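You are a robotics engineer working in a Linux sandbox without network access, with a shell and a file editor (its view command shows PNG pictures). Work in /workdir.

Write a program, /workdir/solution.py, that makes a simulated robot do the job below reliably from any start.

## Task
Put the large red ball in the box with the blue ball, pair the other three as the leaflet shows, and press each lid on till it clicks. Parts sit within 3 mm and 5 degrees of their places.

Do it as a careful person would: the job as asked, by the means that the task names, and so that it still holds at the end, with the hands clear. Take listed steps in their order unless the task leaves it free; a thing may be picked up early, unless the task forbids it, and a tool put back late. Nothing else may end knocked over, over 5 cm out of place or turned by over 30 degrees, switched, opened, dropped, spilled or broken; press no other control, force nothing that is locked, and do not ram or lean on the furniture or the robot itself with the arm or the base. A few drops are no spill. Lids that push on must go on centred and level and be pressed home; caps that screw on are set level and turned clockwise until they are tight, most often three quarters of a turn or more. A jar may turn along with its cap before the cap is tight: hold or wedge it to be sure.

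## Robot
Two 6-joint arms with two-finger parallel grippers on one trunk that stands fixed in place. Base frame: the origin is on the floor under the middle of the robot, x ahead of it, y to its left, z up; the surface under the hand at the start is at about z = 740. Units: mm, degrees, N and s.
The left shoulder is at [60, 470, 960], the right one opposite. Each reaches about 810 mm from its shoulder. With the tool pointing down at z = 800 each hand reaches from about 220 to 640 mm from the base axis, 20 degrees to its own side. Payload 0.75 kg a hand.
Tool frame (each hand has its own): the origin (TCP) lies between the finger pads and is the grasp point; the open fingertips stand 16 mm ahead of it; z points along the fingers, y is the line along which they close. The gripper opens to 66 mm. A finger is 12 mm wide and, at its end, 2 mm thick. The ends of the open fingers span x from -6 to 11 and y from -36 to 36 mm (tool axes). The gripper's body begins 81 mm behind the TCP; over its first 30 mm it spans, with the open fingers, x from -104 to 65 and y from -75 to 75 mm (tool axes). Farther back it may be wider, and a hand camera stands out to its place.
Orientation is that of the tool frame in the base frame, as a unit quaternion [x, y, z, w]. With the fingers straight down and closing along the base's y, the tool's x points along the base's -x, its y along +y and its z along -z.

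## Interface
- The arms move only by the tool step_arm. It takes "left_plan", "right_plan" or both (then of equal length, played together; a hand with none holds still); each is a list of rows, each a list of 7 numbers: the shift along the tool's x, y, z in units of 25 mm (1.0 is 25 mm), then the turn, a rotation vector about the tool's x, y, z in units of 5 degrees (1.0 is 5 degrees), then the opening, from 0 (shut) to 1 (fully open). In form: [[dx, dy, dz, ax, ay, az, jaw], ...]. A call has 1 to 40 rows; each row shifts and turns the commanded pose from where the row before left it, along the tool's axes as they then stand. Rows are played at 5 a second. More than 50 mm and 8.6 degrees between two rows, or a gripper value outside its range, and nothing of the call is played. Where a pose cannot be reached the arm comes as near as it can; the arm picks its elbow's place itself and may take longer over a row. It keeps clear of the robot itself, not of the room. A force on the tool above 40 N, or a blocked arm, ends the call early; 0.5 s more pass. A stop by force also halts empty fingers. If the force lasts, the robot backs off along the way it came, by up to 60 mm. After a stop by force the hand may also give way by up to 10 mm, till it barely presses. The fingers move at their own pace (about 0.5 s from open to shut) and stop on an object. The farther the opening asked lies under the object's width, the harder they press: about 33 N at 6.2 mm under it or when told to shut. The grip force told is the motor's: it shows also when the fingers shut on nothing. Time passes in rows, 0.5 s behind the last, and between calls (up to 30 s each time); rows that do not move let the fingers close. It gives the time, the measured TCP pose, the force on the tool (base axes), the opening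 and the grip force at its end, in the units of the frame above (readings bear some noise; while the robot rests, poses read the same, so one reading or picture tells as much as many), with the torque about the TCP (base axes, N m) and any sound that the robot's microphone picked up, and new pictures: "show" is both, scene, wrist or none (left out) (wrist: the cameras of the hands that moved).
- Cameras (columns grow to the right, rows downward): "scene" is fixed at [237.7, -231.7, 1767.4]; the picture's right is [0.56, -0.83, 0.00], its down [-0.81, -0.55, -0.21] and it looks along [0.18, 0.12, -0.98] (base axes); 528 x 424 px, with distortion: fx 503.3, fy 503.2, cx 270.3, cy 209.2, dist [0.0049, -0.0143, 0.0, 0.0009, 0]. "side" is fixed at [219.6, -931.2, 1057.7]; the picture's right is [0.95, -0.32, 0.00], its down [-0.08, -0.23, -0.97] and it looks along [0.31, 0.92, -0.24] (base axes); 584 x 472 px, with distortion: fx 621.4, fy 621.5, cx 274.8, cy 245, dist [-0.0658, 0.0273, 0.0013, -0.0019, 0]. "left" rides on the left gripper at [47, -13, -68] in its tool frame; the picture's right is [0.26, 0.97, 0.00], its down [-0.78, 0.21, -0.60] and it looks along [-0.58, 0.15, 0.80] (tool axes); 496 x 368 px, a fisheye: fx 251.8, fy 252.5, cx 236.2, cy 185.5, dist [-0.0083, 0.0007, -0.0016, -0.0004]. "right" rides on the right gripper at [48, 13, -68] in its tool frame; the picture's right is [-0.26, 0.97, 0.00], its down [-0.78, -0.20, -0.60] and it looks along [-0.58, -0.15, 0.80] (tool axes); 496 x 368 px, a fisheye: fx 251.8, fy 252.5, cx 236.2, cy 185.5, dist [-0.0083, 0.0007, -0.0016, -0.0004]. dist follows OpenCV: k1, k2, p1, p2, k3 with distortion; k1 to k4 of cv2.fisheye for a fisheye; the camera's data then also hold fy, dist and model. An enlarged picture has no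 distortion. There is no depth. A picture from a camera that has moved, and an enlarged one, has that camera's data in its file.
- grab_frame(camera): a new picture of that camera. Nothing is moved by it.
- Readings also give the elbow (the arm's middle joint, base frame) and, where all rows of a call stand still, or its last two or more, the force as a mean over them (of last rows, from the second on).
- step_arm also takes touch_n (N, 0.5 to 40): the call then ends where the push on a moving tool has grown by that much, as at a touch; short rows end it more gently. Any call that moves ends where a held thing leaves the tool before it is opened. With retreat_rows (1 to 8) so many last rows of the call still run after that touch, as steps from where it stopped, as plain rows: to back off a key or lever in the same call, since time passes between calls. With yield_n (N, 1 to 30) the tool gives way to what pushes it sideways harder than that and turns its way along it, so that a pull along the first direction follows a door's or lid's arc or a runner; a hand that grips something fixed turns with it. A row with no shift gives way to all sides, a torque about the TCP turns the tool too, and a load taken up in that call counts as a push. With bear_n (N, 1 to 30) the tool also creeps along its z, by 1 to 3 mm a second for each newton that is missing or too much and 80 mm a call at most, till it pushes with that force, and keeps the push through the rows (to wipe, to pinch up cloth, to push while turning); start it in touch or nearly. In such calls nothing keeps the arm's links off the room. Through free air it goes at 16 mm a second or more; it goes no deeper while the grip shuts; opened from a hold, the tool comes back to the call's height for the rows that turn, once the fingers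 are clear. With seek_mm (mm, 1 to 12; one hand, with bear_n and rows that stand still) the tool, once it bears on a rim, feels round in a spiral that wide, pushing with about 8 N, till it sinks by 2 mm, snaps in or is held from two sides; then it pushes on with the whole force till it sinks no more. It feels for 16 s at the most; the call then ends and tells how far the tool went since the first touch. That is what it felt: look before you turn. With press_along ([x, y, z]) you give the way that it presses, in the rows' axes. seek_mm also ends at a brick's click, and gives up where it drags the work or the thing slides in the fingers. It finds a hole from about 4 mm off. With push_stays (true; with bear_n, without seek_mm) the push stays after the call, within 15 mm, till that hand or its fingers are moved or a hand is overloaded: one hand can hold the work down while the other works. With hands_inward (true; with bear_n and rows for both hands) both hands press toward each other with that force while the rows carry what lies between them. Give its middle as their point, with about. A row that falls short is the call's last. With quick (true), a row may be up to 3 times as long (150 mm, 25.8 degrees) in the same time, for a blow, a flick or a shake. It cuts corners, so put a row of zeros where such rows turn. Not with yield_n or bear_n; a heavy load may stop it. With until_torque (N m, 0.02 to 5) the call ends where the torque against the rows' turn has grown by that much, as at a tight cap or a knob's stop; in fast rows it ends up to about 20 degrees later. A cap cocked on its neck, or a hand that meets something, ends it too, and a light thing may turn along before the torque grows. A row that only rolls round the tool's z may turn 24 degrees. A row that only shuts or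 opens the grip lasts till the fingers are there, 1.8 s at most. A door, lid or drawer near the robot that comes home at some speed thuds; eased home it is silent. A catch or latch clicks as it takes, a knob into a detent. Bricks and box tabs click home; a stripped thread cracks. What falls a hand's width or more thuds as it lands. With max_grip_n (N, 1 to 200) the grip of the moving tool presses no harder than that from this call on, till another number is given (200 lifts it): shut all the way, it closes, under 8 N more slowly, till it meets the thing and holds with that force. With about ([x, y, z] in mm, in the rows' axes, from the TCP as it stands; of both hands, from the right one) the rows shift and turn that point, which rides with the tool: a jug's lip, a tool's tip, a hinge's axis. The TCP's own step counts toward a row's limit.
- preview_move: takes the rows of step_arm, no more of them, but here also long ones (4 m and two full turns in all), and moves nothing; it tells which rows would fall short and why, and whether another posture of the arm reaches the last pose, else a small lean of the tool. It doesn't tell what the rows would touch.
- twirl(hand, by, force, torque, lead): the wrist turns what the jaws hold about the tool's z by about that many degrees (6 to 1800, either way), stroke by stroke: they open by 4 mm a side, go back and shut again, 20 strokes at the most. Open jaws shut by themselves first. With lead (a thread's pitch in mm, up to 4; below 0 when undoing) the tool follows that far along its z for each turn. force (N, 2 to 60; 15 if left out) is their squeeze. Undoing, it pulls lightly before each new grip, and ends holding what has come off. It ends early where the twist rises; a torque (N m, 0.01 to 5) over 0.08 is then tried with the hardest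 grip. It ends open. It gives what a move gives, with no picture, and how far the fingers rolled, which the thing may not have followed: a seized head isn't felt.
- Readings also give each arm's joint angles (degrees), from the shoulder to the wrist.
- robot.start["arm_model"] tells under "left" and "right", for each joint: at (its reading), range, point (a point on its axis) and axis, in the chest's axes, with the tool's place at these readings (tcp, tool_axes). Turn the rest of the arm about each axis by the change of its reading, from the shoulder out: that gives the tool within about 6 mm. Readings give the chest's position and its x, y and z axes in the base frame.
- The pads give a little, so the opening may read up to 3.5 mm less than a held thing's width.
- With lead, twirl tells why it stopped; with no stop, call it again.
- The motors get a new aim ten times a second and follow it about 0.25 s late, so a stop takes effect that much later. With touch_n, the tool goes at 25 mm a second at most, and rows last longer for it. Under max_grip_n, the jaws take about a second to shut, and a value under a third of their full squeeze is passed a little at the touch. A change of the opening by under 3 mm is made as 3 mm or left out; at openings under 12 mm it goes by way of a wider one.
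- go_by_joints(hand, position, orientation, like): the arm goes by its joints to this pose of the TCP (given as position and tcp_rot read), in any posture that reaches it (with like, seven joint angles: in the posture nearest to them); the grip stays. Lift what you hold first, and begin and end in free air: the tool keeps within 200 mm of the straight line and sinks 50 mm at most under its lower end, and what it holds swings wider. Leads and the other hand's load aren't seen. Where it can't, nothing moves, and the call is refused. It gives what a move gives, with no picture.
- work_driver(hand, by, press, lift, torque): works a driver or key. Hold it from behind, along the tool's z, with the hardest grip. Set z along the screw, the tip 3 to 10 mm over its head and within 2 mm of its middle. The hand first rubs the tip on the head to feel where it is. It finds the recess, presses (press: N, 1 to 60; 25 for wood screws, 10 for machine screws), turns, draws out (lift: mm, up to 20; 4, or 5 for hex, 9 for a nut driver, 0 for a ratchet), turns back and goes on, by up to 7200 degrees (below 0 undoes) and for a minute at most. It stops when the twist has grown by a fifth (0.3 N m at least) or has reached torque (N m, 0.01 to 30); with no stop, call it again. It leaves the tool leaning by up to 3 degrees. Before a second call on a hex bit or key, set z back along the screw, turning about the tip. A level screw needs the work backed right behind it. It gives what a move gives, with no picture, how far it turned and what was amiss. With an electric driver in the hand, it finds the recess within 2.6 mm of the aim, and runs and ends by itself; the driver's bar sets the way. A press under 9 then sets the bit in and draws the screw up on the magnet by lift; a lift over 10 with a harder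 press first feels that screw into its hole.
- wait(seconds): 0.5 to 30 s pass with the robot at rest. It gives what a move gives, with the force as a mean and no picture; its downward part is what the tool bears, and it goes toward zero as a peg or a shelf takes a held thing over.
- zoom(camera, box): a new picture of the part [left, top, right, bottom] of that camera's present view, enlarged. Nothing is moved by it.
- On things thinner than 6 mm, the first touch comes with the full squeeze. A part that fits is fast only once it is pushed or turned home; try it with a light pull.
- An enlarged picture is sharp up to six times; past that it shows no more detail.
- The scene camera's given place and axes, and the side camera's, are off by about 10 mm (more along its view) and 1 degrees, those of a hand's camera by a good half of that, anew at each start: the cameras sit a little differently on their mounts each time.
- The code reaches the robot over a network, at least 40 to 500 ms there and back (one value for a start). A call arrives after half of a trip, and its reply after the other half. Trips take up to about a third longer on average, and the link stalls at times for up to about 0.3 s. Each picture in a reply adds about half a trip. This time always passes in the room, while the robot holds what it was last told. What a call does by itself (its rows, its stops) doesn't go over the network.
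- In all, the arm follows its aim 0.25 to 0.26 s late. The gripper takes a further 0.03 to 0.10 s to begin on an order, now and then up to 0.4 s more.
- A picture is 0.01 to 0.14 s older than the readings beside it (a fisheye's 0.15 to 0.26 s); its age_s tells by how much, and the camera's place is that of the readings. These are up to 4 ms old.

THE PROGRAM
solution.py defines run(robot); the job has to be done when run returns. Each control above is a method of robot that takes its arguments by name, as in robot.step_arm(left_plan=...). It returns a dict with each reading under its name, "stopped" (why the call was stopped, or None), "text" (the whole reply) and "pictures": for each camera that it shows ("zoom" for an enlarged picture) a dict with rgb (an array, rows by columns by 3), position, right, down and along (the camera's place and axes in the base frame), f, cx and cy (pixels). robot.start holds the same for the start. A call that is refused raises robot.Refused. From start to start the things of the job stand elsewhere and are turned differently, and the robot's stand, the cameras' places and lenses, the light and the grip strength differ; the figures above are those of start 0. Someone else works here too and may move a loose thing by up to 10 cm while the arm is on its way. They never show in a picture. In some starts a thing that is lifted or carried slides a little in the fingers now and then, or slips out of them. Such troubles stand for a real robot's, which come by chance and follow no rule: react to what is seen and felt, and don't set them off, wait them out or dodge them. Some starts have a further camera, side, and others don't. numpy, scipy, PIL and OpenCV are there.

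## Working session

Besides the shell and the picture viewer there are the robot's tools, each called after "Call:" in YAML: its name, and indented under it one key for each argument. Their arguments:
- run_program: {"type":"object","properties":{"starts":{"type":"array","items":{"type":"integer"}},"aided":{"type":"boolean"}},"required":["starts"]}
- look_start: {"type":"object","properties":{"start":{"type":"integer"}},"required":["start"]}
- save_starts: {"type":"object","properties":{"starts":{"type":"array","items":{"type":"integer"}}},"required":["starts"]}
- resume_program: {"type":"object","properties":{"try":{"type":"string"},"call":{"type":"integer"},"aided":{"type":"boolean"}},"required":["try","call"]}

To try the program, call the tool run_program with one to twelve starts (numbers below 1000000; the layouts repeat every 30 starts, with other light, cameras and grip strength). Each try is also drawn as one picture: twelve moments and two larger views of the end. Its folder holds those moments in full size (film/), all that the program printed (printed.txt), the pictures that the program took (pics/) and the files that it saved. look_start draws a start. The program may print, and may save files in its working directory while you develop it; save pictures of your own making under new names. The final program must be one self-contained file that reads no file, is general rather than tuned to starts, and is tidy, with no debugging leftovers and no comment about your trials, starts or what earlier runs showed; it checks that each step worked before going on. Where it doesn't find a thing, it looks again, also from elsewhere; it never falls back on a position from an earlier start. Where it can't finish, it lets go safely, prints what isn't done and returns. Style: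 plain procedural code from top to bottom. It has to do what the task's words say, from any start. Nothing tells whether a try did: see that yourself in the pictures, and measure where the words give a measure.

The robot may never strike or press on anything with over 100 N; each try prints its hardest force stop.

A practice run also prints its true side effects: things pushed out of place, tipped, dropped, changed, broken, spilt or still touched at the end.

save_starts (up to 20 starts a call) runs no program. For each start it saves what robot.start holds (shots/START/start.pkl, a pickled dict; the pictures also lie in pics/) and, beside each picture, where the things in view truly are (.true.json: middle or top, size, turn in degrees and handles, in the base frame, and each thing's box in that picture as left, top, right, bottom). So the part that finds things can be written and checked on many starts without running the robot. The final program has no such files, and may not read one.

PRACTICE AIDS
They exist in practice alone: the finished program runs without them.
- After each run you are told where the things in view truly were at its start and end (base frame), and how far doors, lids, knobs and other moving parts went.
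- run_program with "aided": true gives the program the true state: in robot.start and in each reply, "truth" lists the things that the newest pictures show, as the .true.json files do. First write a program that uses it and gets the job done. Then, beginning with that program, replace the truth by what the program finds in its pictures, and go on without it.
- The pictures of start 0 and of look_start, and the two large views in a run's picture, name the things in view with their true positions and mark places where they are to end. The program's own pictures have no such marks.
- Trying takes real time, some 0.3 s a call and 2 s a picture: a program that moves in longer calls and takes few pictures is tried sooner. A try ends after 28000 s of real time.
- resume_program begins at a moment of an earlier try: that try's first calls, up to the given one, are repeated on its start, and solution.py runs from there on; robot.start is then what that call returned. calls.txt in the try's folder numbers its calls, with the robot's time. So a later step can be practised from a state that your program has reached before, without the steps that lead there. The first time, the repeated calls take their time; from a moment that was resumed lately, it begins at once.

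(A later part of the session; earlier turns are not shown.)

```bash
cd /workdir && cat src/p3*
```

```text
# ---------------------------------------------------------------- finding things in a picture

def flat_view(picture, frame, half_x, half_y, step):
    """The picture as it falls on the x-y plane of a frame, with the place of each cell."""
    x, y = np.mgrid[-half_x:half_x + 0.01:step, -half_y:half_y + 0.01:step]
    places = apply(frame, np.dstack([x, y, 0 * x]))
    pixels = pixels_of(picture, places)
    return dict(rgb=sample(picture["colour"], pixels), seen=in_view(picture, pixels), places=places, step=step)


def table_view(picture, height, step):
    """A view from above of the whole work area, in which the table has a brightness of 1, no warmth and no tinge."""
    view = flat_view(picture, pose([500, 0, TABLE + height]), 340, 560, step)
    view["seen"] &= unit(picture["camera"][:3, 3] - view["places"])[..., 2] > 0.62
    tan = view["rgb"][view["seen"] & (np.abs(warmth(view["rgb"]) - 0.17) < 0.06)]
    tan = tan if len(tan) > 50 else TABLE_TINT[None]
    light = np.percentile(tan.mean(1), 60)
    view["rgb"] /= light
    view["warmth"], view["tinge"] = (kind(view["rgb"]) - np.median(kind(tan / light)) for kind in (warmth, tinge))
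    return view


def colour_balance(picture):
    """Gains that give the table, the commonest light colour in the work area, its tint under white light."""
    view = flat_view(prepared(picture), pose([450, 50, TABLE]), 170, 380, 5)
    colours = view["rgb"][view["seen"]]
    colours = colours[colours.mean(1) > 0.6 * np.percentile(colours.mean(1), 85)]
    tints = colours / colours.mean(1, keepdims=True)
    alike = np.linalg.norm(tints[::40, None] - tints[None], axis=2) < 0.03
    votes = alike.sum(1) * (warmth(tints[::40]) > np.percentile(warmth(tints), 5) + 0.06)
    return TABLE_TINT / np.median(tints[alike[votes.argmax()]], axis=0)


def likeness(rgb, colour):
    """How well colours suit a ball, from 0 to 1."""
    top = rgb.max(-1)
    miss = np.linalg.norm(rgb / (top[..., None] + 1e-6) - np.float32(TINTS[colour]), axis=-1)
    if colour == "white":
        return np.clip(1.8 - miss / 0.11, 0, 1) * np.clip((top - 0.45) / 0.3, 0, 1)
    if colour == "black":
        return np.clip(1.5 - miss / 0.3, 0, 1) * np.clip((0.6 - top) / 0.15, 0, 1)
    return np.clip(1.6 - miss / 0.17, 0, 1) * np.clip(top / 0.2, 0, 1)


def within(view, frame, half_x, half_y):
    local = apply(inverse(frame), view["places"])
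    return (np.abs(local[..., 0]) < half_x) & (np.abs(local[..., 1]) < half_y)


def coolness(view):
    """1 where a cell is light and greyer than the table, as paper and the lids are; 0.5 where that can't be told."""
    known = view["seen"] & (view["rgb"].mean(2) > 0.35)
    return np.where(known, np.clip((-view["warmth"] - 0.025) / 0.045, 0, 1), 0.5)


def pattern_scores(view, layer, pattern, size, angles):
    """For each cell, the best agreement of a turned pattern(x, y) with a layer, and the angle of that."""
    cells = int(size / view["step"])
    x, y = np.mgrid[-cells:cells + 1, -cells:cells + 1] * view["step"]
    scores = []
    for angle in np.radians(angles):
        kernel = pattern(x * np.cos(angle) + y * np.sin(angle), y * np.cos(angle) - x * np.sin(angle))
        kernel = np.where(kernel > 0, kernel / kernel[kernel > 0].sum(), kernel / -kernel[kernel < 0].sum())
        scores.append(cv2.filter2D(np.float32(layer), -1, np.float32(kernel), borderType=cv2.BORDER_CONSTANT))
    return np.max(scores, 0), np.asarray(angles)[np.argmax(scores, 0)]


def peaks(score, apart, count):
    """The cells of the highest scores that lie some cells apart."""
    score, found = np.float32(score).copy(), []
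    for _ in range(count):
        cell = np.unravel_index(score.argmax(), score.shape)
        found.append(cell)
        cv2.circle(score, (int(cell[1]), int(cell[0])), int(apart), -9.0, -1)
    return found


def rack_pattern(x, y):
    across = np.abs(y % 80 - 40)
    plate = (np.abs(x + 12.5) < 62) & (np.abs(y) < 165)
    label = (np.abs(x + 58) < 13) & (across < 28)
    wall = (np.abs(x) < 37) & (across < 24) & ((np.abs(x) > 29) | (across > 16))
    return plate * (2.0 * (label | wall) - 1)


def find_rack(picture):
    """The rack's frame on the table as this camera's data have it, or None."""
    view = table_view(picture, 18, 3.0)
    layer = np.clip(view["rgb"].mean(2), 0.6, 1.5) * view["seen"]
    score, angle = pattern_scores(view, layer, rack_pattern, 185, np.arange(-45, 46, 3))
    fits = []
    for cell in peaks(score, 12, 3):
        guess = pose([*view["places"][cell][:2], TABLE], about_z(angle[cell]))
        fits.append(fit_model(picture, inverse(picture["camera"]) @ guess, rack_edges, (0, 0, 20),
                              (6, 6, 15, 0.8, 0.8, 2), 0.9))
    fit = max(fits, key=lambda one: one["score"])
    return picture["camera"] @ fit["seen"] if fit["share"] > 0.5 else None


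def leaflet_pattern(x, y):
    paper = (x > 0) & (x < 25) & (np.abs(y) < LEAFLET_HALF)
    return 2.0 * paper - ((np.abs(x) < 25) & (np.abs(y) < LEAFLET_HALF + 40))


def find_leaflet(picture, rack):
    """The middle of the standing leaflet's foot, with x pointing behind it, or None."""
    view = table_view(picture, 0, 3.0)
    behind = apply(inverse(rack), view["places"])[..., 0] > 60
    score, angle = pattern_scores(view, coolness(view) * behind, leaflet_pattern, 250, np.arange(-40, 41, 1.5))
    cell = peaks(score * within(view, rack, 400, 280), 1, 1)[0]
    return pose(view["places"][cell], about_z(angle[cell])) if score[cell] > 0.45 else None


def board_pattern(x, y):
    outside = np.maximum(np.abs(x) - BOARD[0], np.abs(y) - BOARD[1])
    return 2.0 * (outside < 0) - (outside < 10)


def find_board(picture):
    """The frame of the low wooden board that is meant for the loose balls, or None."""
    view = table_view(picture, BOARD[2], 3.0)
    layer = np.clip(view["warmth"] / 0.05 - 0.7, 0, 1) * view["seen"]
    score, angle = pattern_scores(view, layer, board_pattern, 130, np.arange(-45, 46, 3))
    cell = peaks(score, 1, 1)[0]
    return pose([*view["places"][cell][:2], TABLE], about_z(angle[cell])) if score[cell] > 0.5 else None


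def on_leaflet(view, leaflet):
    if leaflet is None:
        return np.zeros(view["seen"].shape, bool)
    local = apply(inverse(leaflet), view["places"])
    return (local[..., 0] > -3) & (np.abs(local[..., 1]) < LEAFLET_HALF + 8 + 0.8 * local[..., 0])


def find_boxed_colours(picture, rack):
    """For each colour that lies in a box at the start, the number of its box."""
    names = [boxed for _, boxed in PAIRS]
    patches = [flat_view(picture, rack @ pose([SEAT_X, y, SEAT_Z]), 6, 6, 1.0)["rgb"] for y in BOX_Y]
    suits = np.array([[likeness(patch, name).mean() for patch in patches] for name in names])
    return dict(zip(names, linear_sum_assignment(-suits)[1].tolist()))


def lid_pattern(x, y):
    outside = np.maximum(np.abs(x) - LID[0], np.abs(y) - LID[1])
    return 1.0 * (outside < 0) - ((outside > 4) & (outside < 12))


def over_rack(rack, places, margin):
    local = apply(inverse(rack), places)
    return (np.abs(local[..., :2] - [PLATE_X, 0]) < PLATE[:2] + margin).all(-1)


def fit_lid(picture, rack, guess, spread):
    """A lid's frame near the guess, and the share of its outline that was found."""
    behind = on_level(picture, pixels_of(picture, corners(guess, LID[0], LID[1])), TABLE + 8)
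    layer = 2 if over_rack(rack, behind, 0).any() else 1
    fit = fit_model(picture, inverse(picture["camera"]) @ guess, lambda eye: lid_edges(eye, layer), (0, 0, 0), spread,
                    0.85)
    return picture["camera"] @ fit["seen"], fit["share"] * (fit["count"] > 70)


def find_lids(picture, rack, leaflet, covered):
    """Frames of the lids that are not pressed on yet: greyer than the table, or greener than the rack."""
    view = table_view(picture, LID[2], 2.0)
    layer = np.where(over_rack(rack, view["places"], 3), np.clip(view["tinge"] / 0.02 - 0.4, 0, 1), coolness(view))
    layer[on_leaflet(view, leaflet)] = 0
    for box in covered:
        top = on_level(picture, pixels_of(picture, apply(rack, [0, BOX_Y[box], RIM_Z])), TABLE + LID[2])
        layer[within(view, pose(top, rack[:3, :3]), LID[0] + 6, LID[1] + 6)] = 0
    score, angle = pattern_scores(view, layer, lid_pattern, 62, np.arange(-90, 90, 6))
    lids = []
    for cell in peaks(score, 22, 10):
        place, axes = view["places"][cell], about_z(angle[cell])
        if score[cell] > 0.6 and not over_rack(rack, place, 0):
            lid, share = fit_lid(picture, rack, pose(place, axes), (3, 3, 0.5, 0.1, 0.1, 4))
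            lids += [lid] * int(score[cell] + 0.3 * share > 0.9)
        elif score[cell] > 0.35 and over_rack(rack, place, 0) and picture["name"] == "scene":
            place = on_level(picture, pixels_of(picture, place), TABLE + RIM_Z + 4)
            lid, share = fit_lid(picture, rack, pose(place, axes), (3, 3, 2, 1, 1, 4))
            lids += [lid] * int(score[cell] + share > 0.9)
    return lids[:len(BOX_Y) - len(covered)]


def find_spots(picture, rack, half_x, half_y, angles, lifted_lid=None):
    """Frames on the bare, even table near the rack with room for a thing of this size, the most central first."""
    view = table_view(picture, 0, 3.0)
    light = cv2.blur(view["rgb"].mean(2), (2, 2))
    bare = view["seen"] & (np.abs(cv2.blur(view["warmth"], (2, 2))) < 0.045)
    bare &= (np.hypot(*np.gradient(light)) < 0.06) & (light > 0.6)
    if lifted_lid is not None:
        bare |= within(view, lifted_lid, LID[0] + 8, LID[1] + 8) & (view["warmth"] < 0.045)
    bare &= within(view, rack, 232, 300) & ~over_rack(rack, view["places"], 2)
    x, y = np.mgrid[-24:25, -24:25] * view["step"]
    spots = []
    for angle in angles:
        kernel = np.float32((np.abs(np.dstack([x, y, 0 * x]) @ about_z(angle))[..., :2] <= [half_x, half_y]).all(2))
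        taken = cv2.filter2D(np.float32(~bare), -1, kernel)
        score = np.where(taken < 1.5, 1000 - np.linalg.norm(view["places"][..., :2] - [rack[0, 3] - 120, 0], axis=2), 0)
        spots += [(-score[cell], pose(view["places"][cell], about_z(angle)))
                  for cell in peaks(score, 8, 20) if score[cell] > 0]
    return [spot for _, spot in sorted(spots, key=first)]


def ball_scores(view, colour, radius):
    """For each cell, how much it looks like the middle of a round thing of that colour."""
    cells = int(1.7 * radius / view["step"])
    x, y = np.mgrid[-cells:cells + 1, -cells:cells + 1] * view["step"]
    far, angle = np.hypot(x, y) / radius, np.arctan2(y, x)
    smooth = cv2.GaussianBlur(view["rgb"], (0, 0), 0.7 / view["step"])
    gx, gy = (np.gradient(smooth, view["step"], axis=axis) for axis in (0, 1))
    power = (gx * gx + gy * gy).sum(2) + 0.02 ** 2
    ring = np.exp(-((far - 1) / 0.1) ** 2)
    ring, core = ring / ring.sum(), (far < 0.8) / (far < 0.8).sum()
    rounded = sum(cv2.filter2D(np.float32(field.sum(2) / power * view["seen"]), -1, np.float32(ring * wave))
                  for field, wave in ((gx * gx - gy * gy, np.cos(2 * angle)), (2 * gx * gy, np.sin(2 * angle))))
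    coloured = cv2.filter2D(np.float32(likeness(view["rgb"], colour) * view["seen"]), -1, np.float32(core))
    return np.maximum(rounded, 0) * coloured


def ball_candidates(view, colour, rack, leaflet):
    """The likeliest places of a ball in a view of the whole work area."""
    score = ball_scores(view, colour, BALL) * ~on_leaflet(view, leaflet)
    for side in (-1, 1):
        score[within(view, rack @ pose([-3, side * 176, 0]), 9, 9)] *= 0.5
    cells = peaks(score, BALL / view["step"], 3)
    return [view["places"][cell] for cell in cells if score[cell] > max(0.1, 0.5 * score[cells[0]])]


def fit_ball(picture, colour, near, reach, depth):
    """How plainly a ball shows, and its middle; it is sought up to reach across the line of sight, depth along it."""
    camera = picture["camera"]
    sight = unit(near - camera[:3, 3])
    across = unit(np.cross(camera[:3, 1], sight))
    axes = np.c_[across, np.cross(sight, across), sight]
    distance = length(near - camera[:3, 3])
    view = flat_view(picture, pose(near, axes), reach + 16, reach + 16, 0.6)
    view["rgb"] /= np.clip(np.percentile(view["rgb"].mean(2), 65), 0.5, 1)
    inside = np.linalg.norm(view["places"] - near, axis=2) <= reach
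    top, guess = 0.0, near
    for scale in 1 + np.array([0, -0.75, 0.75, -1.5, 1.5]) * depth / distance:
        score = ball_scores(view, colour, BALL / scale) * inside
        cell = peaks(score, 1, 1)[0]
        if score[cell] > top + 0.02:
            top, guess = float(score[cell]), camera[:3, 3] + scale * (view["places"][cell] - camera[:3, 3])
    seen = inverse(camera) @ pose(guess, axes)
    fit = refine_fit(picture, seen, seen, ball_edges, np.zeros(3), np.array([2, 2, depth, 0.01, 0.01, 0.01]),
                     (4, 3, 2, 2))
    return top * (fit["share"] > 0.3), (camera @ fit["seen"])[:3, 3]
```

```bash
cd /workdir && cat src/p4* src/p5*
```

```text
# ---------------------------------------------------------------- the arms' model

def new_arm(start, hand):
    """What is known of an arm. Its "errors" are: base shift, joint offsets, tool shift and tool lean."""
    model = start["arm_model"][hand]
    shoulder, elbow, wrist = np.array(model["point"])[[1, 3, 5]]
    arm = dict(hand=hand, shoulder=shoulder + start["chest position"], upper=length(elbow - shoulder),
               fore=length(wrist - elbow), palm=length(model["tcp"] - wrist), errors=np.zeros(14), sightings=[],
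               lags=[[] for _ in range(6)], opening=OPEN, lost=False)
    take_readings(arm, start)
    arm["aim"] = arm["tcp"]
    arm["mount"] = inverse(arm["tcp"] @ TIPS) @ told_camera(start["pictures"][hand])
    return arm


def forward(arm, joints):
    waist = about_z(joints[0])
    forearm = waist @ about_y(joints[1] + joints[2])
    axes = forearm @ about_z(joints[3]) @ about_y(joints[4]) @ about_z(joints[5])
    elbow = arm["shoulder"] + arm["upper"] * (waist @ about_y(joints[1]))[:, 2]
    return pose(elbow + arm["fore"] * forearm[:, 2] + arm["palm"] * axes[:, 2], axes)


def backward(arm, tcp):
    """Joint angles for a TCP pose; the elbow comes out straight where the pose is too far."""
    wrist = tcp[:3, 3] - arm["palm"] * tcp[:3, 2] - arm["shoulder"]
    upper, fore = arm["upper"], arm["fore"]
    bend = np.arccos(np.clip((wrist @ wrist - upper ** 2 - fore ** 2) / (2 * upper * fore), -1, 1))
    lift = np.arccos(wrist[2] / length(wrist)) - np.arctan2(fore * np.sin(bend), upper + fore * np.cos(bend))
    joints = np.degrees([np.arctan2(wrist[1], wrist[0]), lift, bend])
    rest = (about_z(joints[0]) @ about_y(joints[1] + joints[2])).T @ tcp[:3, :3]
    return np.r_[joints, np.degrees([np.arctan2(rest[1, 2], rest[0, 2]), np.arccos(np.clip(rest[2, 2], -1, 1)),
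                                     np.arctan2(rest[2, 1], -rest[2, 0])])]


def tool_error(errors):
    return pose(errors[9:12], turn([errors[12], errors[13], 0])) @ TIPS


def tips_at(arm, joints):
    """The true frame between the fingertips at these joint readings."""
    errors = arm["errors"]
    return pose(errors[:3]) @ forward(arm, joints + errors[3:9]) @ tool_error(errors)


def joints_for(arm, tips):
    errors = arm["errors"]
    return backward(arm, pose(-errors[:3]) @ tips @ inverse(tool_error(errors))) - errors[3:9]


def tips_now(arm):
    return tips_at(arm, arm["joints"])


def joint_effects(arm, joints, point):
    """How a point that rides with the tool shifts for a degree of each joint."""
    here = apply(forward(arm, joints), point)
    return np.array([apply(forward(arm, joints + 0.01 * step), point) - here for step in np.eye(6)]).T / 0.01


def take_readings(arm, reply):
    """Keeps an arm's readings; the finely read position refines the coarsely read joint angles."""
    hand = arm["hand"]
    sign = -SIDE[hand]
    joints = np.array(reply[hand + "_joint angles"])[[0, 1, 3, 4, 5, 6]] * [sign, 1, 1, sign, 1, sign] + KINK
    miss = reply[hand + "_position"] - forward(arm, joints)[:3, 3]
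    arm["joints"] = joints + np.linalg.pinv(joint_effects(arm, joints, np.zeros(3))) @ miss
    arm["tcp"] = forward(arm, arm["joints"])
    arm["width"] = reply[hand + "_gripper_width"]
    arm["force"] = np.array(reply.get(hand + "_mean force", reply[hand + "_ft_force"]))


def learn_errors(arm):
    """Fits the arm's errors to all the true poses that its camera has taken from the rack."""
    sightings = arm["sightings"][:6] + arm["sightings"][6:][-24:]
    doubt = np.array([15, 15, 4, 1.5, 1.2, 1.5, 2.5, 2.5, 2.5, 2, 2, 2, 0.4, 0.4])

    def misses(errors):
        base, tool = pose(errors[:3]), tool_error(errors)
        return np.concatenate([errors / doubt] + [
            weight @ gap(base @ forward(arm, joints + errors[3:9]) @ tool, tips) for joints, tips, weight in sightings])

    for _ in range(3):
        miss = misses(arm["errors"])
        jacobian = np.array([misses(arm["errors"] + 0.01 * step) - miss for step in np.eye(14)]).T / 0.01
        trust = np.ones(len(miss))
        for _ in range(4):
            step = np.linalg.lstsq(jacobian * trust[:, None], -miss * trust, rcond=None)[0]
            trust[14:] = (1 + ((miss + jacobian @ step)[14:] / 3) ** 2) ** -0.5
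        arm["errors"] = arm["errors"] + step
        if np.abs(step).max() < 0.5:
            break


def loads(arm, joints):
    """Roughly what each joint bears of the arm's weight, in N m."""
    waist, tcp = about_z(joints[0]), forward(arm, joints)
    forearm = waist @ about_y(joints[1] + joints[2]) @ about_z(joints[3])
    wrist = np.cross(UP, 0.7 * tcp[:3, 2])
    elbow = wrist + np.cross(UP, 3.45 * forearm[:, 2])
    return np.array([0, elbow @ waist[:, 1] + 6.3 * np.sin(np.radians(joints[1])), elbow @ waist[:, 1],
                     wrist @ forearm[:, 2], wrist @ forearm[:, 1], 0])


def lag_limits(arm, joints):
    """By how much each joint's aim must lead for the joint to slide down (row 0) or up (row 1).

    The joints sag and stick. The estimate is a regression on the lags that this arm has shown so far.
    """
    load = loads(arm, joints)
    limits = np.zeros((2, 6))
    for j in range(6):
        rows = np.array([[*joints, load[j], way, 0] for way in (-1, 1)] + arm["lags"][j][-50:])
        where, borne, way, lag = rows[:, :6], rows[:, 6], rows[:, 7], rows[:, 8]
        usual = SAG[j] * borne + way * (DRAG[j] + DRAG_PER_LOAD[j] * np.abs(borne))
        terms = np.c_[0.15 + 0 * way, 0.4 * SAG[j] * borne, 0.4 * (usual - SAG[j] * borne)]
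        apart = ((where[:, None, :5] - where[None, :, :5]) ** 2).sum(2)
        kin = terms @ terms.T / SCATTER[j] ** 2 + 0.2 * np.exp(-apart / 500) * (1 + (way[:, None] == way))
        limits[:, j] = usual[:2] + kin[:2, 2:] @ np.linalg.solve(kin[2:, 2:] + np.eye(len(rows) - 2), (lag - usual)[2:])
    return limits


# ---------------------------------------------------------------- moving

def play(job, arm, aims, **options):
    """Sends the arm through commanded TCP poses, and keeps its readings and the sounds that were heard.

    The arm takes shifts to a tenth of a mm and turns to a hundredth of a degree; each row makes up for the last.
    """
    for begin in range(0, len(aims), 40):
        rows, last = [], arm["aim"]
        for aim in aims[begin:begin + 40]:
            step = inverse(last) @ aim
            shift, angles = step[:3, 3].round(1), turn_of(step[:3, :3]).round(2)
            rows.append([*(shift / 25).tolist(), *(angles / 5).tolist(), float(np.clip(arm["opening"] / OPEN, 0, 1))])
            last = last @ pose(shift, turn(angles))
        reply = job["robot"].step_arm(**{arm["hand"] + "_plan": rows}, **options)
        arm["aim"] = last
        take_readings(arm, reply)
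        job["clicks"] += "snap" in reply["text"] or "click" in reply["text"]
        if reply["stopped"] or "out of reach" in reply["text"]:
            arm["aim"], arm["lost"] = arm["tcp"], True
            raise RuntimeError(f"{arm['hand']} arm: {reply['stopped'] or 'out of reach'}")


def follow(job, arm, path):
    """Takes the joints along a path, with the aim leading each one by its friction, and ends without strain."""
    start, path = arm["joints"], np.array(path)
    early, last = lag_limits(arm, start), lag_limits(arm, path[-1])
    way, aims = np.zeros(6), []
    moving = np.abs(path - start).max(0) > LEAST_STEP
    for i, change in enumerate(np.diff(path, axis=0, prepend=[start])):
        way = np.where(moving & (np.abs(change) > 1e-4), np.sign(change), way)
        limits = early + (last - early) * (i + 1) / len(path)
        aims.append(path[i] + limits.mean(0) + way * (limits[1] - limits[0]) / 2)
    aims += [aims[-1]] * 3 + [path[-1] + last.mean(0)]
    aims = np.clip(aims, AIM_LIMITS[0], AIM_LIMITS[1])
    play(job, arm, [forward(arm, aim) for aim in aims])
    load = loads(arm, arm["joints"])
    lag = aims[-2] - path[-1] + np.clip(path[-1] - arm["joints"], -4 * SCATTER, 4 * SCATTER)
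    slid = (way * (arm["joints"] - np.vstack([start, path[:-1]]))).max(0)
    for j in np.flatnonzero((slid > 3 * LEAST_STEP) | (way * (path[-1] - arm["joints"]) > 2 * LEAST_STEP)):
        arm["lags"][j].append([*arm["joints"], load[j], way[j], lag[j]])


def holds_lid(arm):
    return arm["opening"] == 0 and arm["width"] > 3 * BALL


def hand_axes(lean, spin):
    """Tool axes whose z has the level part lean, turned by spin from the usual way round."""
    sine = min(length(lean), 0.999)
    axis = unit(np.array([lean[1], -lean[0], 0.0]))
    return turn(axis * np.degrees(np.arcsin(sine))) @ about_z(spin) @ about_y(180)


def spin_of(tips):
    return -heading(hand_axes(tips[:2, 2], 0).T @ tips[:3, :3])


def straight_path(arm, start, goal, step):
    """Frames on the straight way of the fingertips; the wrist rolls as its joint allows, and a held lid stays level."""
    a, b = joints_for(arm, start), joints_for(arm, goal)
    spin, roughly = spin_of(start), (b[0] - a[0]) - (b[5] - a[5])
    roll = (spin_of(goal) - spin - roughly + 180) % 360 - 180 + roughly
    swing = roll * holds_lid(arm)
    shift, lean = goal[:3, 3] - start[:3, 3], about_z(-swing) @ goal[:3, 2] - start[:3, 2]
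    count = int(1.3 * max(length(shift) / step, (abs(roll) + 80 * length(lean)) / 6.5)) + 2
    parts = np.arange(1, count + 1) / count
    parts = parts - 0.3 * np.sin(2 * np.pi * parts) / (2 * np.pi)
    return [pose(start[:3, 3] + s * shift,
                 hand_axes((about_z(s * swing) @ (start[:3, 2] + s * lean))[:2], spin + s * roll)) for s in parts]


def move(job, arm, goals, step):
    """Moves the fingertips straight from one goal to the next, by about step mm a row."""
    frames = [tips_now(arm)]
    for goal in goals:
        frames += straight_path(arm, frames[-1], goal, step)
    follow(job, arm, [joints_for(arm, frame) for frame in frames[1:]])


def settle(job, arm, goal, tolerance, slant=UP):
    """Moves to a goal nearby, and corrects till the readings are within the tolerance of a line through it."""
    for tries in range(20):
        miss = gap(goal, tips_now(arm)) / (1 + max(tries - 8, 0) / 12)
        if length(miss[:3] - miss[2] * slant) < tolerance and abs(miss[2]) < 1.6 and length(miss[3:]) < 0.5 + tolerance:
            return
        if tries > 1 and length(miss[:3]) > 6:
            raise RuntimeError(f"{arm['hand']} hand: it does not get to its place")
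        move(job, arm, [goal], 2)


def touch_down(job, arm, joints):
    """A short, slow move to joint angles; it may end in touch, so that it tells nothing of the joints' lags."""
    lags = [list(shown) for shown in arm["lags"]]
    follow(job, arm, np.linspace(arm["joints"], joints, 8)[1:])
    arm["lags"] = lags


def shoulder_arc(arm):
    """The fingertips' shift for a degree of the shoulder. Moved by one joint alone, they stray least."""
    return joint_effects(arm, arm["joints"] + arm["errors"][3:9], TIPS[:3, 3])[:, 1]


def push_down(job, arm, joints, force):
    """Strains the soft joints so that the fingertips, if held at these joint angles, push straight down."""
    strain = GIVE * -joint_effects(arm, joints, TIPS[:3, 3])[2] * np.degrees(force) / 1000
    limits = lag_limits(arm, joints)
    aim = joints + strain + limits.mean(0) + np.clip(strain / 0.2, -1, 1) * (limits[1] - limits[0]) / 2
    aims = np.clip(np.linspace(backward(arm, arm["aim"]), aim, 7), AIM_LIMITS[0], AIM_LIMITS[1])
    play(job, arm, [forward(arm, aim) for aim in [*aims[1:], aims[-1]]])


def set_fingers(job, arm, opening, **options):
    arm["opening"] = opening
    play(job, arm, [arm["aim"]] * 6, **options)


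def take_up_aim(job, arm):
    """Makes the commanded pose known, at the start and after a stop. The hand has to be in free air."""
    aim = forward(arm, arm["joints"] + lag_limits(arm, arm["joints"]).mean(0))
    reply = job["robot"].go_by_joints(hand=arm["hand"], position=aim[:3, 3].tolist(),
                                      orientation=Rotation.from_matrix(aim[:3, :3]).as_quat().tolist())
    arm["aim"], arm["lost"] = aim, False
    take_readings(arm, reply)


def park(job, arm):
    """Takes a hand out to its side, clear of the other arm and of the scene camera's view."""
    now = tips_now(arm)
    place = np.array([380, 540 * SIDE[arm["hand"]], TABLE + 170])
    if length(now[:3, 3] - place) > 60:
        spin = np.clip(arm["joints"][0] - arm["joints"][5], -90, 90)
        move(job, arm, [raised(now, max(TABLE + 80 - now[2, 3], 0)), pose(place, hand_axes([0, 0], spin))], 35)


# ---------------------------------------------------------------- looking

def scene_picture(job):
    picture = prepared(job["robot"].grab_frame(camera="scene")["pictures"]["scene"], job["balance"])
    return dict(picture, camera=job["scene"], name="scene")


def enlarged(job, picture, points):
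    """A new, enlarged picture of the part of a picture that holds these points."""
    size = np.array(picture["free"].shape[::-1])
    pixels = pixels_of(picture, points)
    span = size * np.clip((np.ptp(pixels, axis=0) / size).max(), 1 / 6, 1)
    corner = np.clip((pixels.min(0) + pixels.max(0) - span) / 2, 0, size - span)
    reply = job["robot"].zoom(camera=picture["name"], box=[int(value) for value in (*corner, *(corner + span))])
    return dict(prepared(reply["pictures"]["zoom"], picture["balance"]), camera=picture["camera"])


def raw_hand_picture(job, arm):
    return job["robot"].grab_frame(camera=arm["hand"])["pictures"][arm["hand"]]


def hand_picture(job, arm):
    """A picture of the hand's camera, with the fingers masked and the camera's true pose as the model has it."""
    picture = prepared(raw_hand_picture(job, arm), arm["balance"])
    picture.update(camera=tips_now(arm) @ arm["mount"], name=arm["hand"])
    fingers = np.zeros(picture["free"].shape, np.uint8)
    for side in (-1, 1):
        for back in range(0, 80, 4):
            points = np.vstack([finger_section(arm["width"], back + more, side) for more in (0, 4)])
            pixels = project(picture, apply(inverse(arm["mount"]), points))
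            cv2.fillConvexPoly(fingers, cv2.convexHull(np.rint(pixels).astype(np.int32)), 1)
    picture["free"] &= cv2.dilate(fingers, disc(4)) == 0
    return picture


def find_mount(job, arm):
    """Finds where the camera sits on the hand, from the outline of the fingers."""
    picture = prepared(raw_hand_picture(job, arm))
    edges = finger_edges(arm["width"])
    fit = fit_model(picture, inverse(picture["camera"]) @ arm["tcp"] @ TIPS, lambda eye: edges, (0, 0, 0),
                    (5, 5, 6, 0.3, 0.3, 0.3), 0.97)
    arm["mount"], arm["balance"] = inverse(fit["seen"]), colour_balance(picture)
    return fit["share"] > 0.8


def sight_rack(job, arm, picture):
    """Takes the camera's true pose from the rack in the picture, and learns the arm's errors from it."""
    rack, tips = job["rack"], tips_now(arm)
    known = len(arm["sightings"]) >= 5
    spread = np.array([3, 3, 3, 1, 1, 1]) * (0.7 if known else 3.5)
    fit = fit_model(picture, inverse(picture["camera"]) @ rack, lambda eye: rack_edges(eye, job["covered"]),
                    apply(inverse(rack), tips[:3, 3]), spread, 0.5 if known else 0.9)
    if fit["share"] < (0.28 if known else 0.45) or fit["count"] < 120:
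        return False
    picture["camera"] = rack @ inverse(fit["seen"])
    axes = np.kron(np.eye(2), rack[:3, :3])
    doubt = 4 * axes @ fit["doubt"] @ axes.T + np.diag([0.25, 0.25, 0.25, 0.08, 0.08, 0.08]) ** 2
    arm["sightings"].append((arm["joints"], picture["camera"] @ inverse(arm["mount"]),
                             np.linalg.inv(np.linalg.cholesky(doubt))))
    learn_errors(arm)
    return True


def rack_picture(job, arm):
    """A picture of the hand's camera whose pose is taken from the rack in it."""
    picture = hand_picture(job, arm)
    if not sight_rack(job, arm, picture):
        raise RuntimeError(f"{arm['hand']} hand: its camera does not find the rack")
    return picture


def calibrate(job, arm):
    """Looks at the rack from several poses, to learn how the true hand differs from its readings."""
    side, rack = SIDE[arm["hand"]], job["rack"][:3, 3]
    middle = np.array([min(rack[0] - 50, 460), side * max(side * rack[1] + 60, 30), TABLE])
    outward = unit(middle[:2] - arm["shoulder"][:2])
    views = ((190, 0.3 * outward, 0), (130, (0.45, 0), 20 * side), (100, (0.1, -0.45 * side), -50 * side),
             (130, 0.25 * outward, -100 * side), (110, (0.5, 0), -170 * side), (90, 0.3 * outward, -170 * side))
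    mounted = False
    for _ in range(2):
        for height, lean, spin in views:
            move(job, arm, [pose(middle + height * UP, hand_axes(lean, spin))], 30)
            mounted = mounted or find_mount(job, arm)
            if mounted:
                sight_rack(job, arm, hand_picture(job, arm))
        if len(arm["sightings"]) >= 5:
            return
    raise RuntimeError(f"the {arm['hand']} hand's camera does not find the rack")


# ---------------------------------------------------------------- planning

def seat_of(job, box):
    """Where a loose ball is to lie in a box."""
    return apply(job["rack"], [-SEAT_X, BOX_Y[box], SEAT_Z])


def home_of(job, box):
    """The frame of a lid that is on a box."""
    return job["rack"] @ pose([0, BOX_Y[box], SHOULDER_Z + LID[2]])


def obstacles(job, spared=None):
    """The blocks that a hand keeps off, as inverse frames and half sizes; the thing at spared is left out."""
    rack = job["rack"]
    blocks = [(pose([0, 0, TABLE - 100]), (2000, 2000, 100)), (pose([0, 0, TABLE]), (190, 2000, 100)),
              (rack @ pose([PLATE_X, 0, 0]), PLATE)]
    for box, y in enumerate(BOX_Y):
        frame = rack @ pose([0, y, 0])
        blocks += [(frame, (41.5, 28.5, 15)), (frame @ pose([SEAT_X, 0, SEAT_Z]), (9, 9, BALL))]
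        for side in (-1, 1):
            blocks += [(frame @ pose([side * 33, 0, 0]), (3, 23, RIM_Z)),
                       (frame @ pose([0, side * 20, 0]), (36, 3, RIM_Z))]
    if job["board"] is not None:
        blocks.append((job["board"], BOARD))
    if job["leaflet"] is not None:
        blocks.append((job["leaflet"] @ pose([0, 0, 0], about_y(-LEAFLET_SLOPE)) @ pose([150, 0, -100]),
                       (190, LEAFLET_HALF + 8, 106)))
    things = [(pose(ball), (10, 10, BALL)) for ball in job["balls"].values()] + [(lid, LID) for lid in job["lids"]]
    blocks += [(home_of(job, box), LID) for box in job["covered"]]
    blocks += [thing for thing in things if spared is None or length(thing[0][:3, 3] - spared) > 15]
    return np.array([inverse(frame) for frame, _ in blocks]), np.array([half for _, half in blocks], float)


def hand_points(opening):
    """Points on a hand's surface, in the frame between the fingertips."""
    sections = [finger_section(opening, back, side) for back in (0, 6, 14, 25, 40, 58, 75) for side in (-1, 1)]
    fingers = [np.vstack([section, (section[0] + section[3]) / 2]) for section in sections]
    body = (np.mgrid[-38:29:3j, -77:77:7j, -92:-118:2j], np.mgrid[40:63:2j, -28:28:3j, -90:-116:2j],
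            np.mgrid[-123:-63:3j, -26:26:3j, -117:-163:2j])
    return np.vstack(fingers + [part.reshape(3, -1).T for part in body])


def reach_cost(arm, tips):
    """Grows toward the joints' limits."""
    joints = joints_for(arm, tips)
    room = np.minimum(joints - PLAN_LIMITS[0], PLAN_LIMITS[1] - joints) / PLAN_EASE
    return AT_LIMIT * (np.maximum(1 - room, 0) ** 4).sum()


def touch_cost(blocks, points, tips):
    """Grows as a part of the hand comes near a block; parts far from the fingertips keep more room."""
    frames, halves = blocks
    local = apply(tips, points) @ frames[:, :3, :3].transpose(0, 2, 1) + frames[:, None, :3, 3]
    room = ((np.abs(local) - halves[:, None]).max(2) + 0.06 * points[:, 2]).min() / 6
    return AT_LIMIT * max(1 - room, 0) ** 4


def pose_cost(arm, blocks, points, tips):
    """How badly a pose suits a hand that comes down to it from above."""
    cost = reach_cost(arm, tips)
    if cost > 8 * AT_LIMIT:
        return 100 * AT_LIMIT
    return max(cost, reach_cost(arm, raised(tips, 50))) + touch_cost(blocks, points, tips)


def grip_of(shape):
    """The fingertips' frame in a thing's frame; a shape is (heading, lean, roll, shift along the heading, rise)."""
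    angle, lean, roll, shift, rise = shape
    axes = about_z(angle - 90) @ about_y(roll) @ about_z(90) @ about_y(180 - lean)
    return pose(about_z(angle) @ [shift, 0, rise], axes)


def shape_cost(shape, most_rise):
    parts = np.abs(shape[1:]) / [56, 24, 33, most_rise]
    return parts ** 2 @ [1.5, 12, 3, 4] + AT_LIMIT * (parts ** 12).sum()


def shapes_of(headings, rolls=(0,), shifts=(0,)):
    """Shapes whose hand leans about the line along which the fingers close."""
    return [np.array([angle, lean, roll, -np.sign(lean) * shift, 0.0]) for roll in rolls for shift in shifts
            for angle in headings for lean in (0, 12, -12, 22, -22, 30, -30, 38, -37, 44)]


def best_shape(cost, shapes, freedom):
    """The cost and the shape of the best of some shapes; where none is easy, they are varied by the freedom."""
    ranked = sorted(((cost(shape), shape) for shape in shapes), key=first)[:4]
    if ranked[0][0] > 2.5:
        random = np.random.default_rng(0)
        for i in range(len(ranked)):
            for scale in np.geomspace(1, 0.15, 150):
                shape = ranked[i][1] + scale * random.normal(size=5) * freedom
                ranked[i] = min(ranked[i], (cost(shape), shape), key=first)
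    return min(ranked, key=first)


def ball_tips(ball, shape):
    return pose(ball) @ grip_of(shape) @ pose([0, 0, BALL_DEPTH])


def ball_grasp(job, arm, ball, spared):
    """The cost and the pose of an arm's best hold on a ball that lies at this place."""
    blocks, points = obstacles(job, spared), hand_points(BALL_OPENING)
    cost, shape = best_shape(lambda one: pose_cost(arm, blocks, points, ball_tips(ball, one)) + shape_cost(one, 3),
                             shapes_of(range(0, 360, 15)), (10, 5, 6, 0, 1))
    return cost, ball_tips(ball, shape)


def ball_release(job, arm, box):
    """The cost and the pose of an arm's best way to let a ball go into a box, from just over its rim.

    The fingers have most room across the box, and the camera tells the ball's place best when it looks down.
    """
    ball = seat_of(job, box) + 14 * UP
    blocks, points = obstacles(job, ball), hand_points(2 * BALL + 4)

    def cost_of(shape):
        tips = ball_tips(ball, shape)
        return (pose_cost(arm, blocks, points, tips) + shape_cost(shape, 7) + 2 * sight_slant(arm, tips, ball) ** 2
                + (tips[:3, 1] @ job["rack"][:3, 0]) ** 2)

    cost, shape = best_shape(cost_of, shapes_of(range(0, 360, 15)), (10, 5, 0, 0, 2))
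    return cost, ball_tips(ball, shape)


def lid_grasp(job, arm, lid):
    """The cost and the pose of an arm's best hold on a lid, whatever is to come after."""
    blocks, points = obstacles(job, lid[:3, 3]), hand_points(LID_OPENING)
    cost, shape = best_shape(lambda one: pose_cost(arm, blocks, points, lid @ grip_of(one)) + shape_cost(one, 6),
                             shapes_of((0, 180), (0, 8, -8), (0, 20)), (0, 5, 4, 6, 2))
    return cost, lid @ grip_of(shape)


def sight_slant(arm, tips, place):
    """How obliquely the hand's camera sees a place: 0 from straight above, 1 from the side."""
    return length(unit(place - apply(tips, arm["mount"][:3, 3]))[:2])


def lid_hold(arm, blocks, points, lid, grip):
    """The cost and the pose of the better way round in which a grip holds a lid; on a box it has to be seen well."""
    poses = [lid @ pose([0, 0, 0], about_z(angle)) @ grip for angle in (0, 180)]
    care = 7 * (lid[2, 3] > TABLE + SHOULDER_Z)
    return min(((pose_cost(arm, blocks, points, tips) + care * sight_slant(arm, tips, lid[:3, 3]) ** 6, tips)
                for tips in poses), key=first)


def lid_holds(job, lid, spared):
    """For both hands and all the grips with which a lid can be put on, the costs and poses at this frame."""
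    blocks, points = obstacles(job, spared), hand_points(LID_OPENING)
    costs, holds = [], []
    for arm in job["arms"].values():
        for shape in shapes_of((0,), (0,), (0, 18)):
            cost, tips = lid_hold(arm, blocks, points, lid, grip_of(shape))
            costs.append(cost + shape_cost(shape, 6) / 2)
            holds.append((arm, tips))
    return np.array(costs), holds


def lid_press(job, arm, box):
    """The cost and the pose of an arm's best way to set its shut fingers on the middle of a box's lid."""
    top = raised(home_of(job, box), LID[2])
    blocks, points = obstacles(job, home_of(job, box)[:3, 3]), hand_points(0)
    cost, shape = best_shape(lambda one: pose_cost(arm, blocks, points, top @ grip_of(one)) + 2 * shape_cost(one, 1)
                             + reach_cost(arm, raised(top, -40) @ grip_of(one)), shapes_of(range(0, 360, 15)),
                             (10, 5, 0, 0, 0))
    return cost, top @ grip_of(shape) @ pose([-4.9 * np.sign(shape[1]), 0, 0])


def travel(job, arm, goal, step):
    """Takes a hand up, across and down to a goal; where it must, it turns nearer to its own side."""
    now, height = tips_now(arm), CARRY_Z + LID[2] * holds_lid(arm)
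    start, end = (raised(frame, max(height - frame[2, 3], 0)) for frame in (now, goal))
    middle, inward = (start[:3, 3] + end[:3, 3]) / 2, np.array([400, 200 * SIDE[arm["hand"]], height])
    routes = [[end]] + [[pose(middle + part * (inward - middle), frame[:3, :3]) for frame in (start, end)] + [end]
                        for part in (0.4, 0.7, 1)]
    blocks, points = obstacles(job), hand_points(arm["width"])
    costs = [max(reach_cost(arm, frame) + 3 * touch_cost(blocks, points, raised(frame, -8))
                 for a, b in zip([start] + route, route) for frame in straight_path(arm, a, b, 25)) + 1.5 * rank
             for rank, route in enumerate(routes)]
    for goals, pace in (([start], 8), (routes[np.argmin(costs)], step), ([goal], 8)):
        if length(gap(goals[-1], tips_now(arm))) > 5:
            move(job, arm, goals, pace)
```

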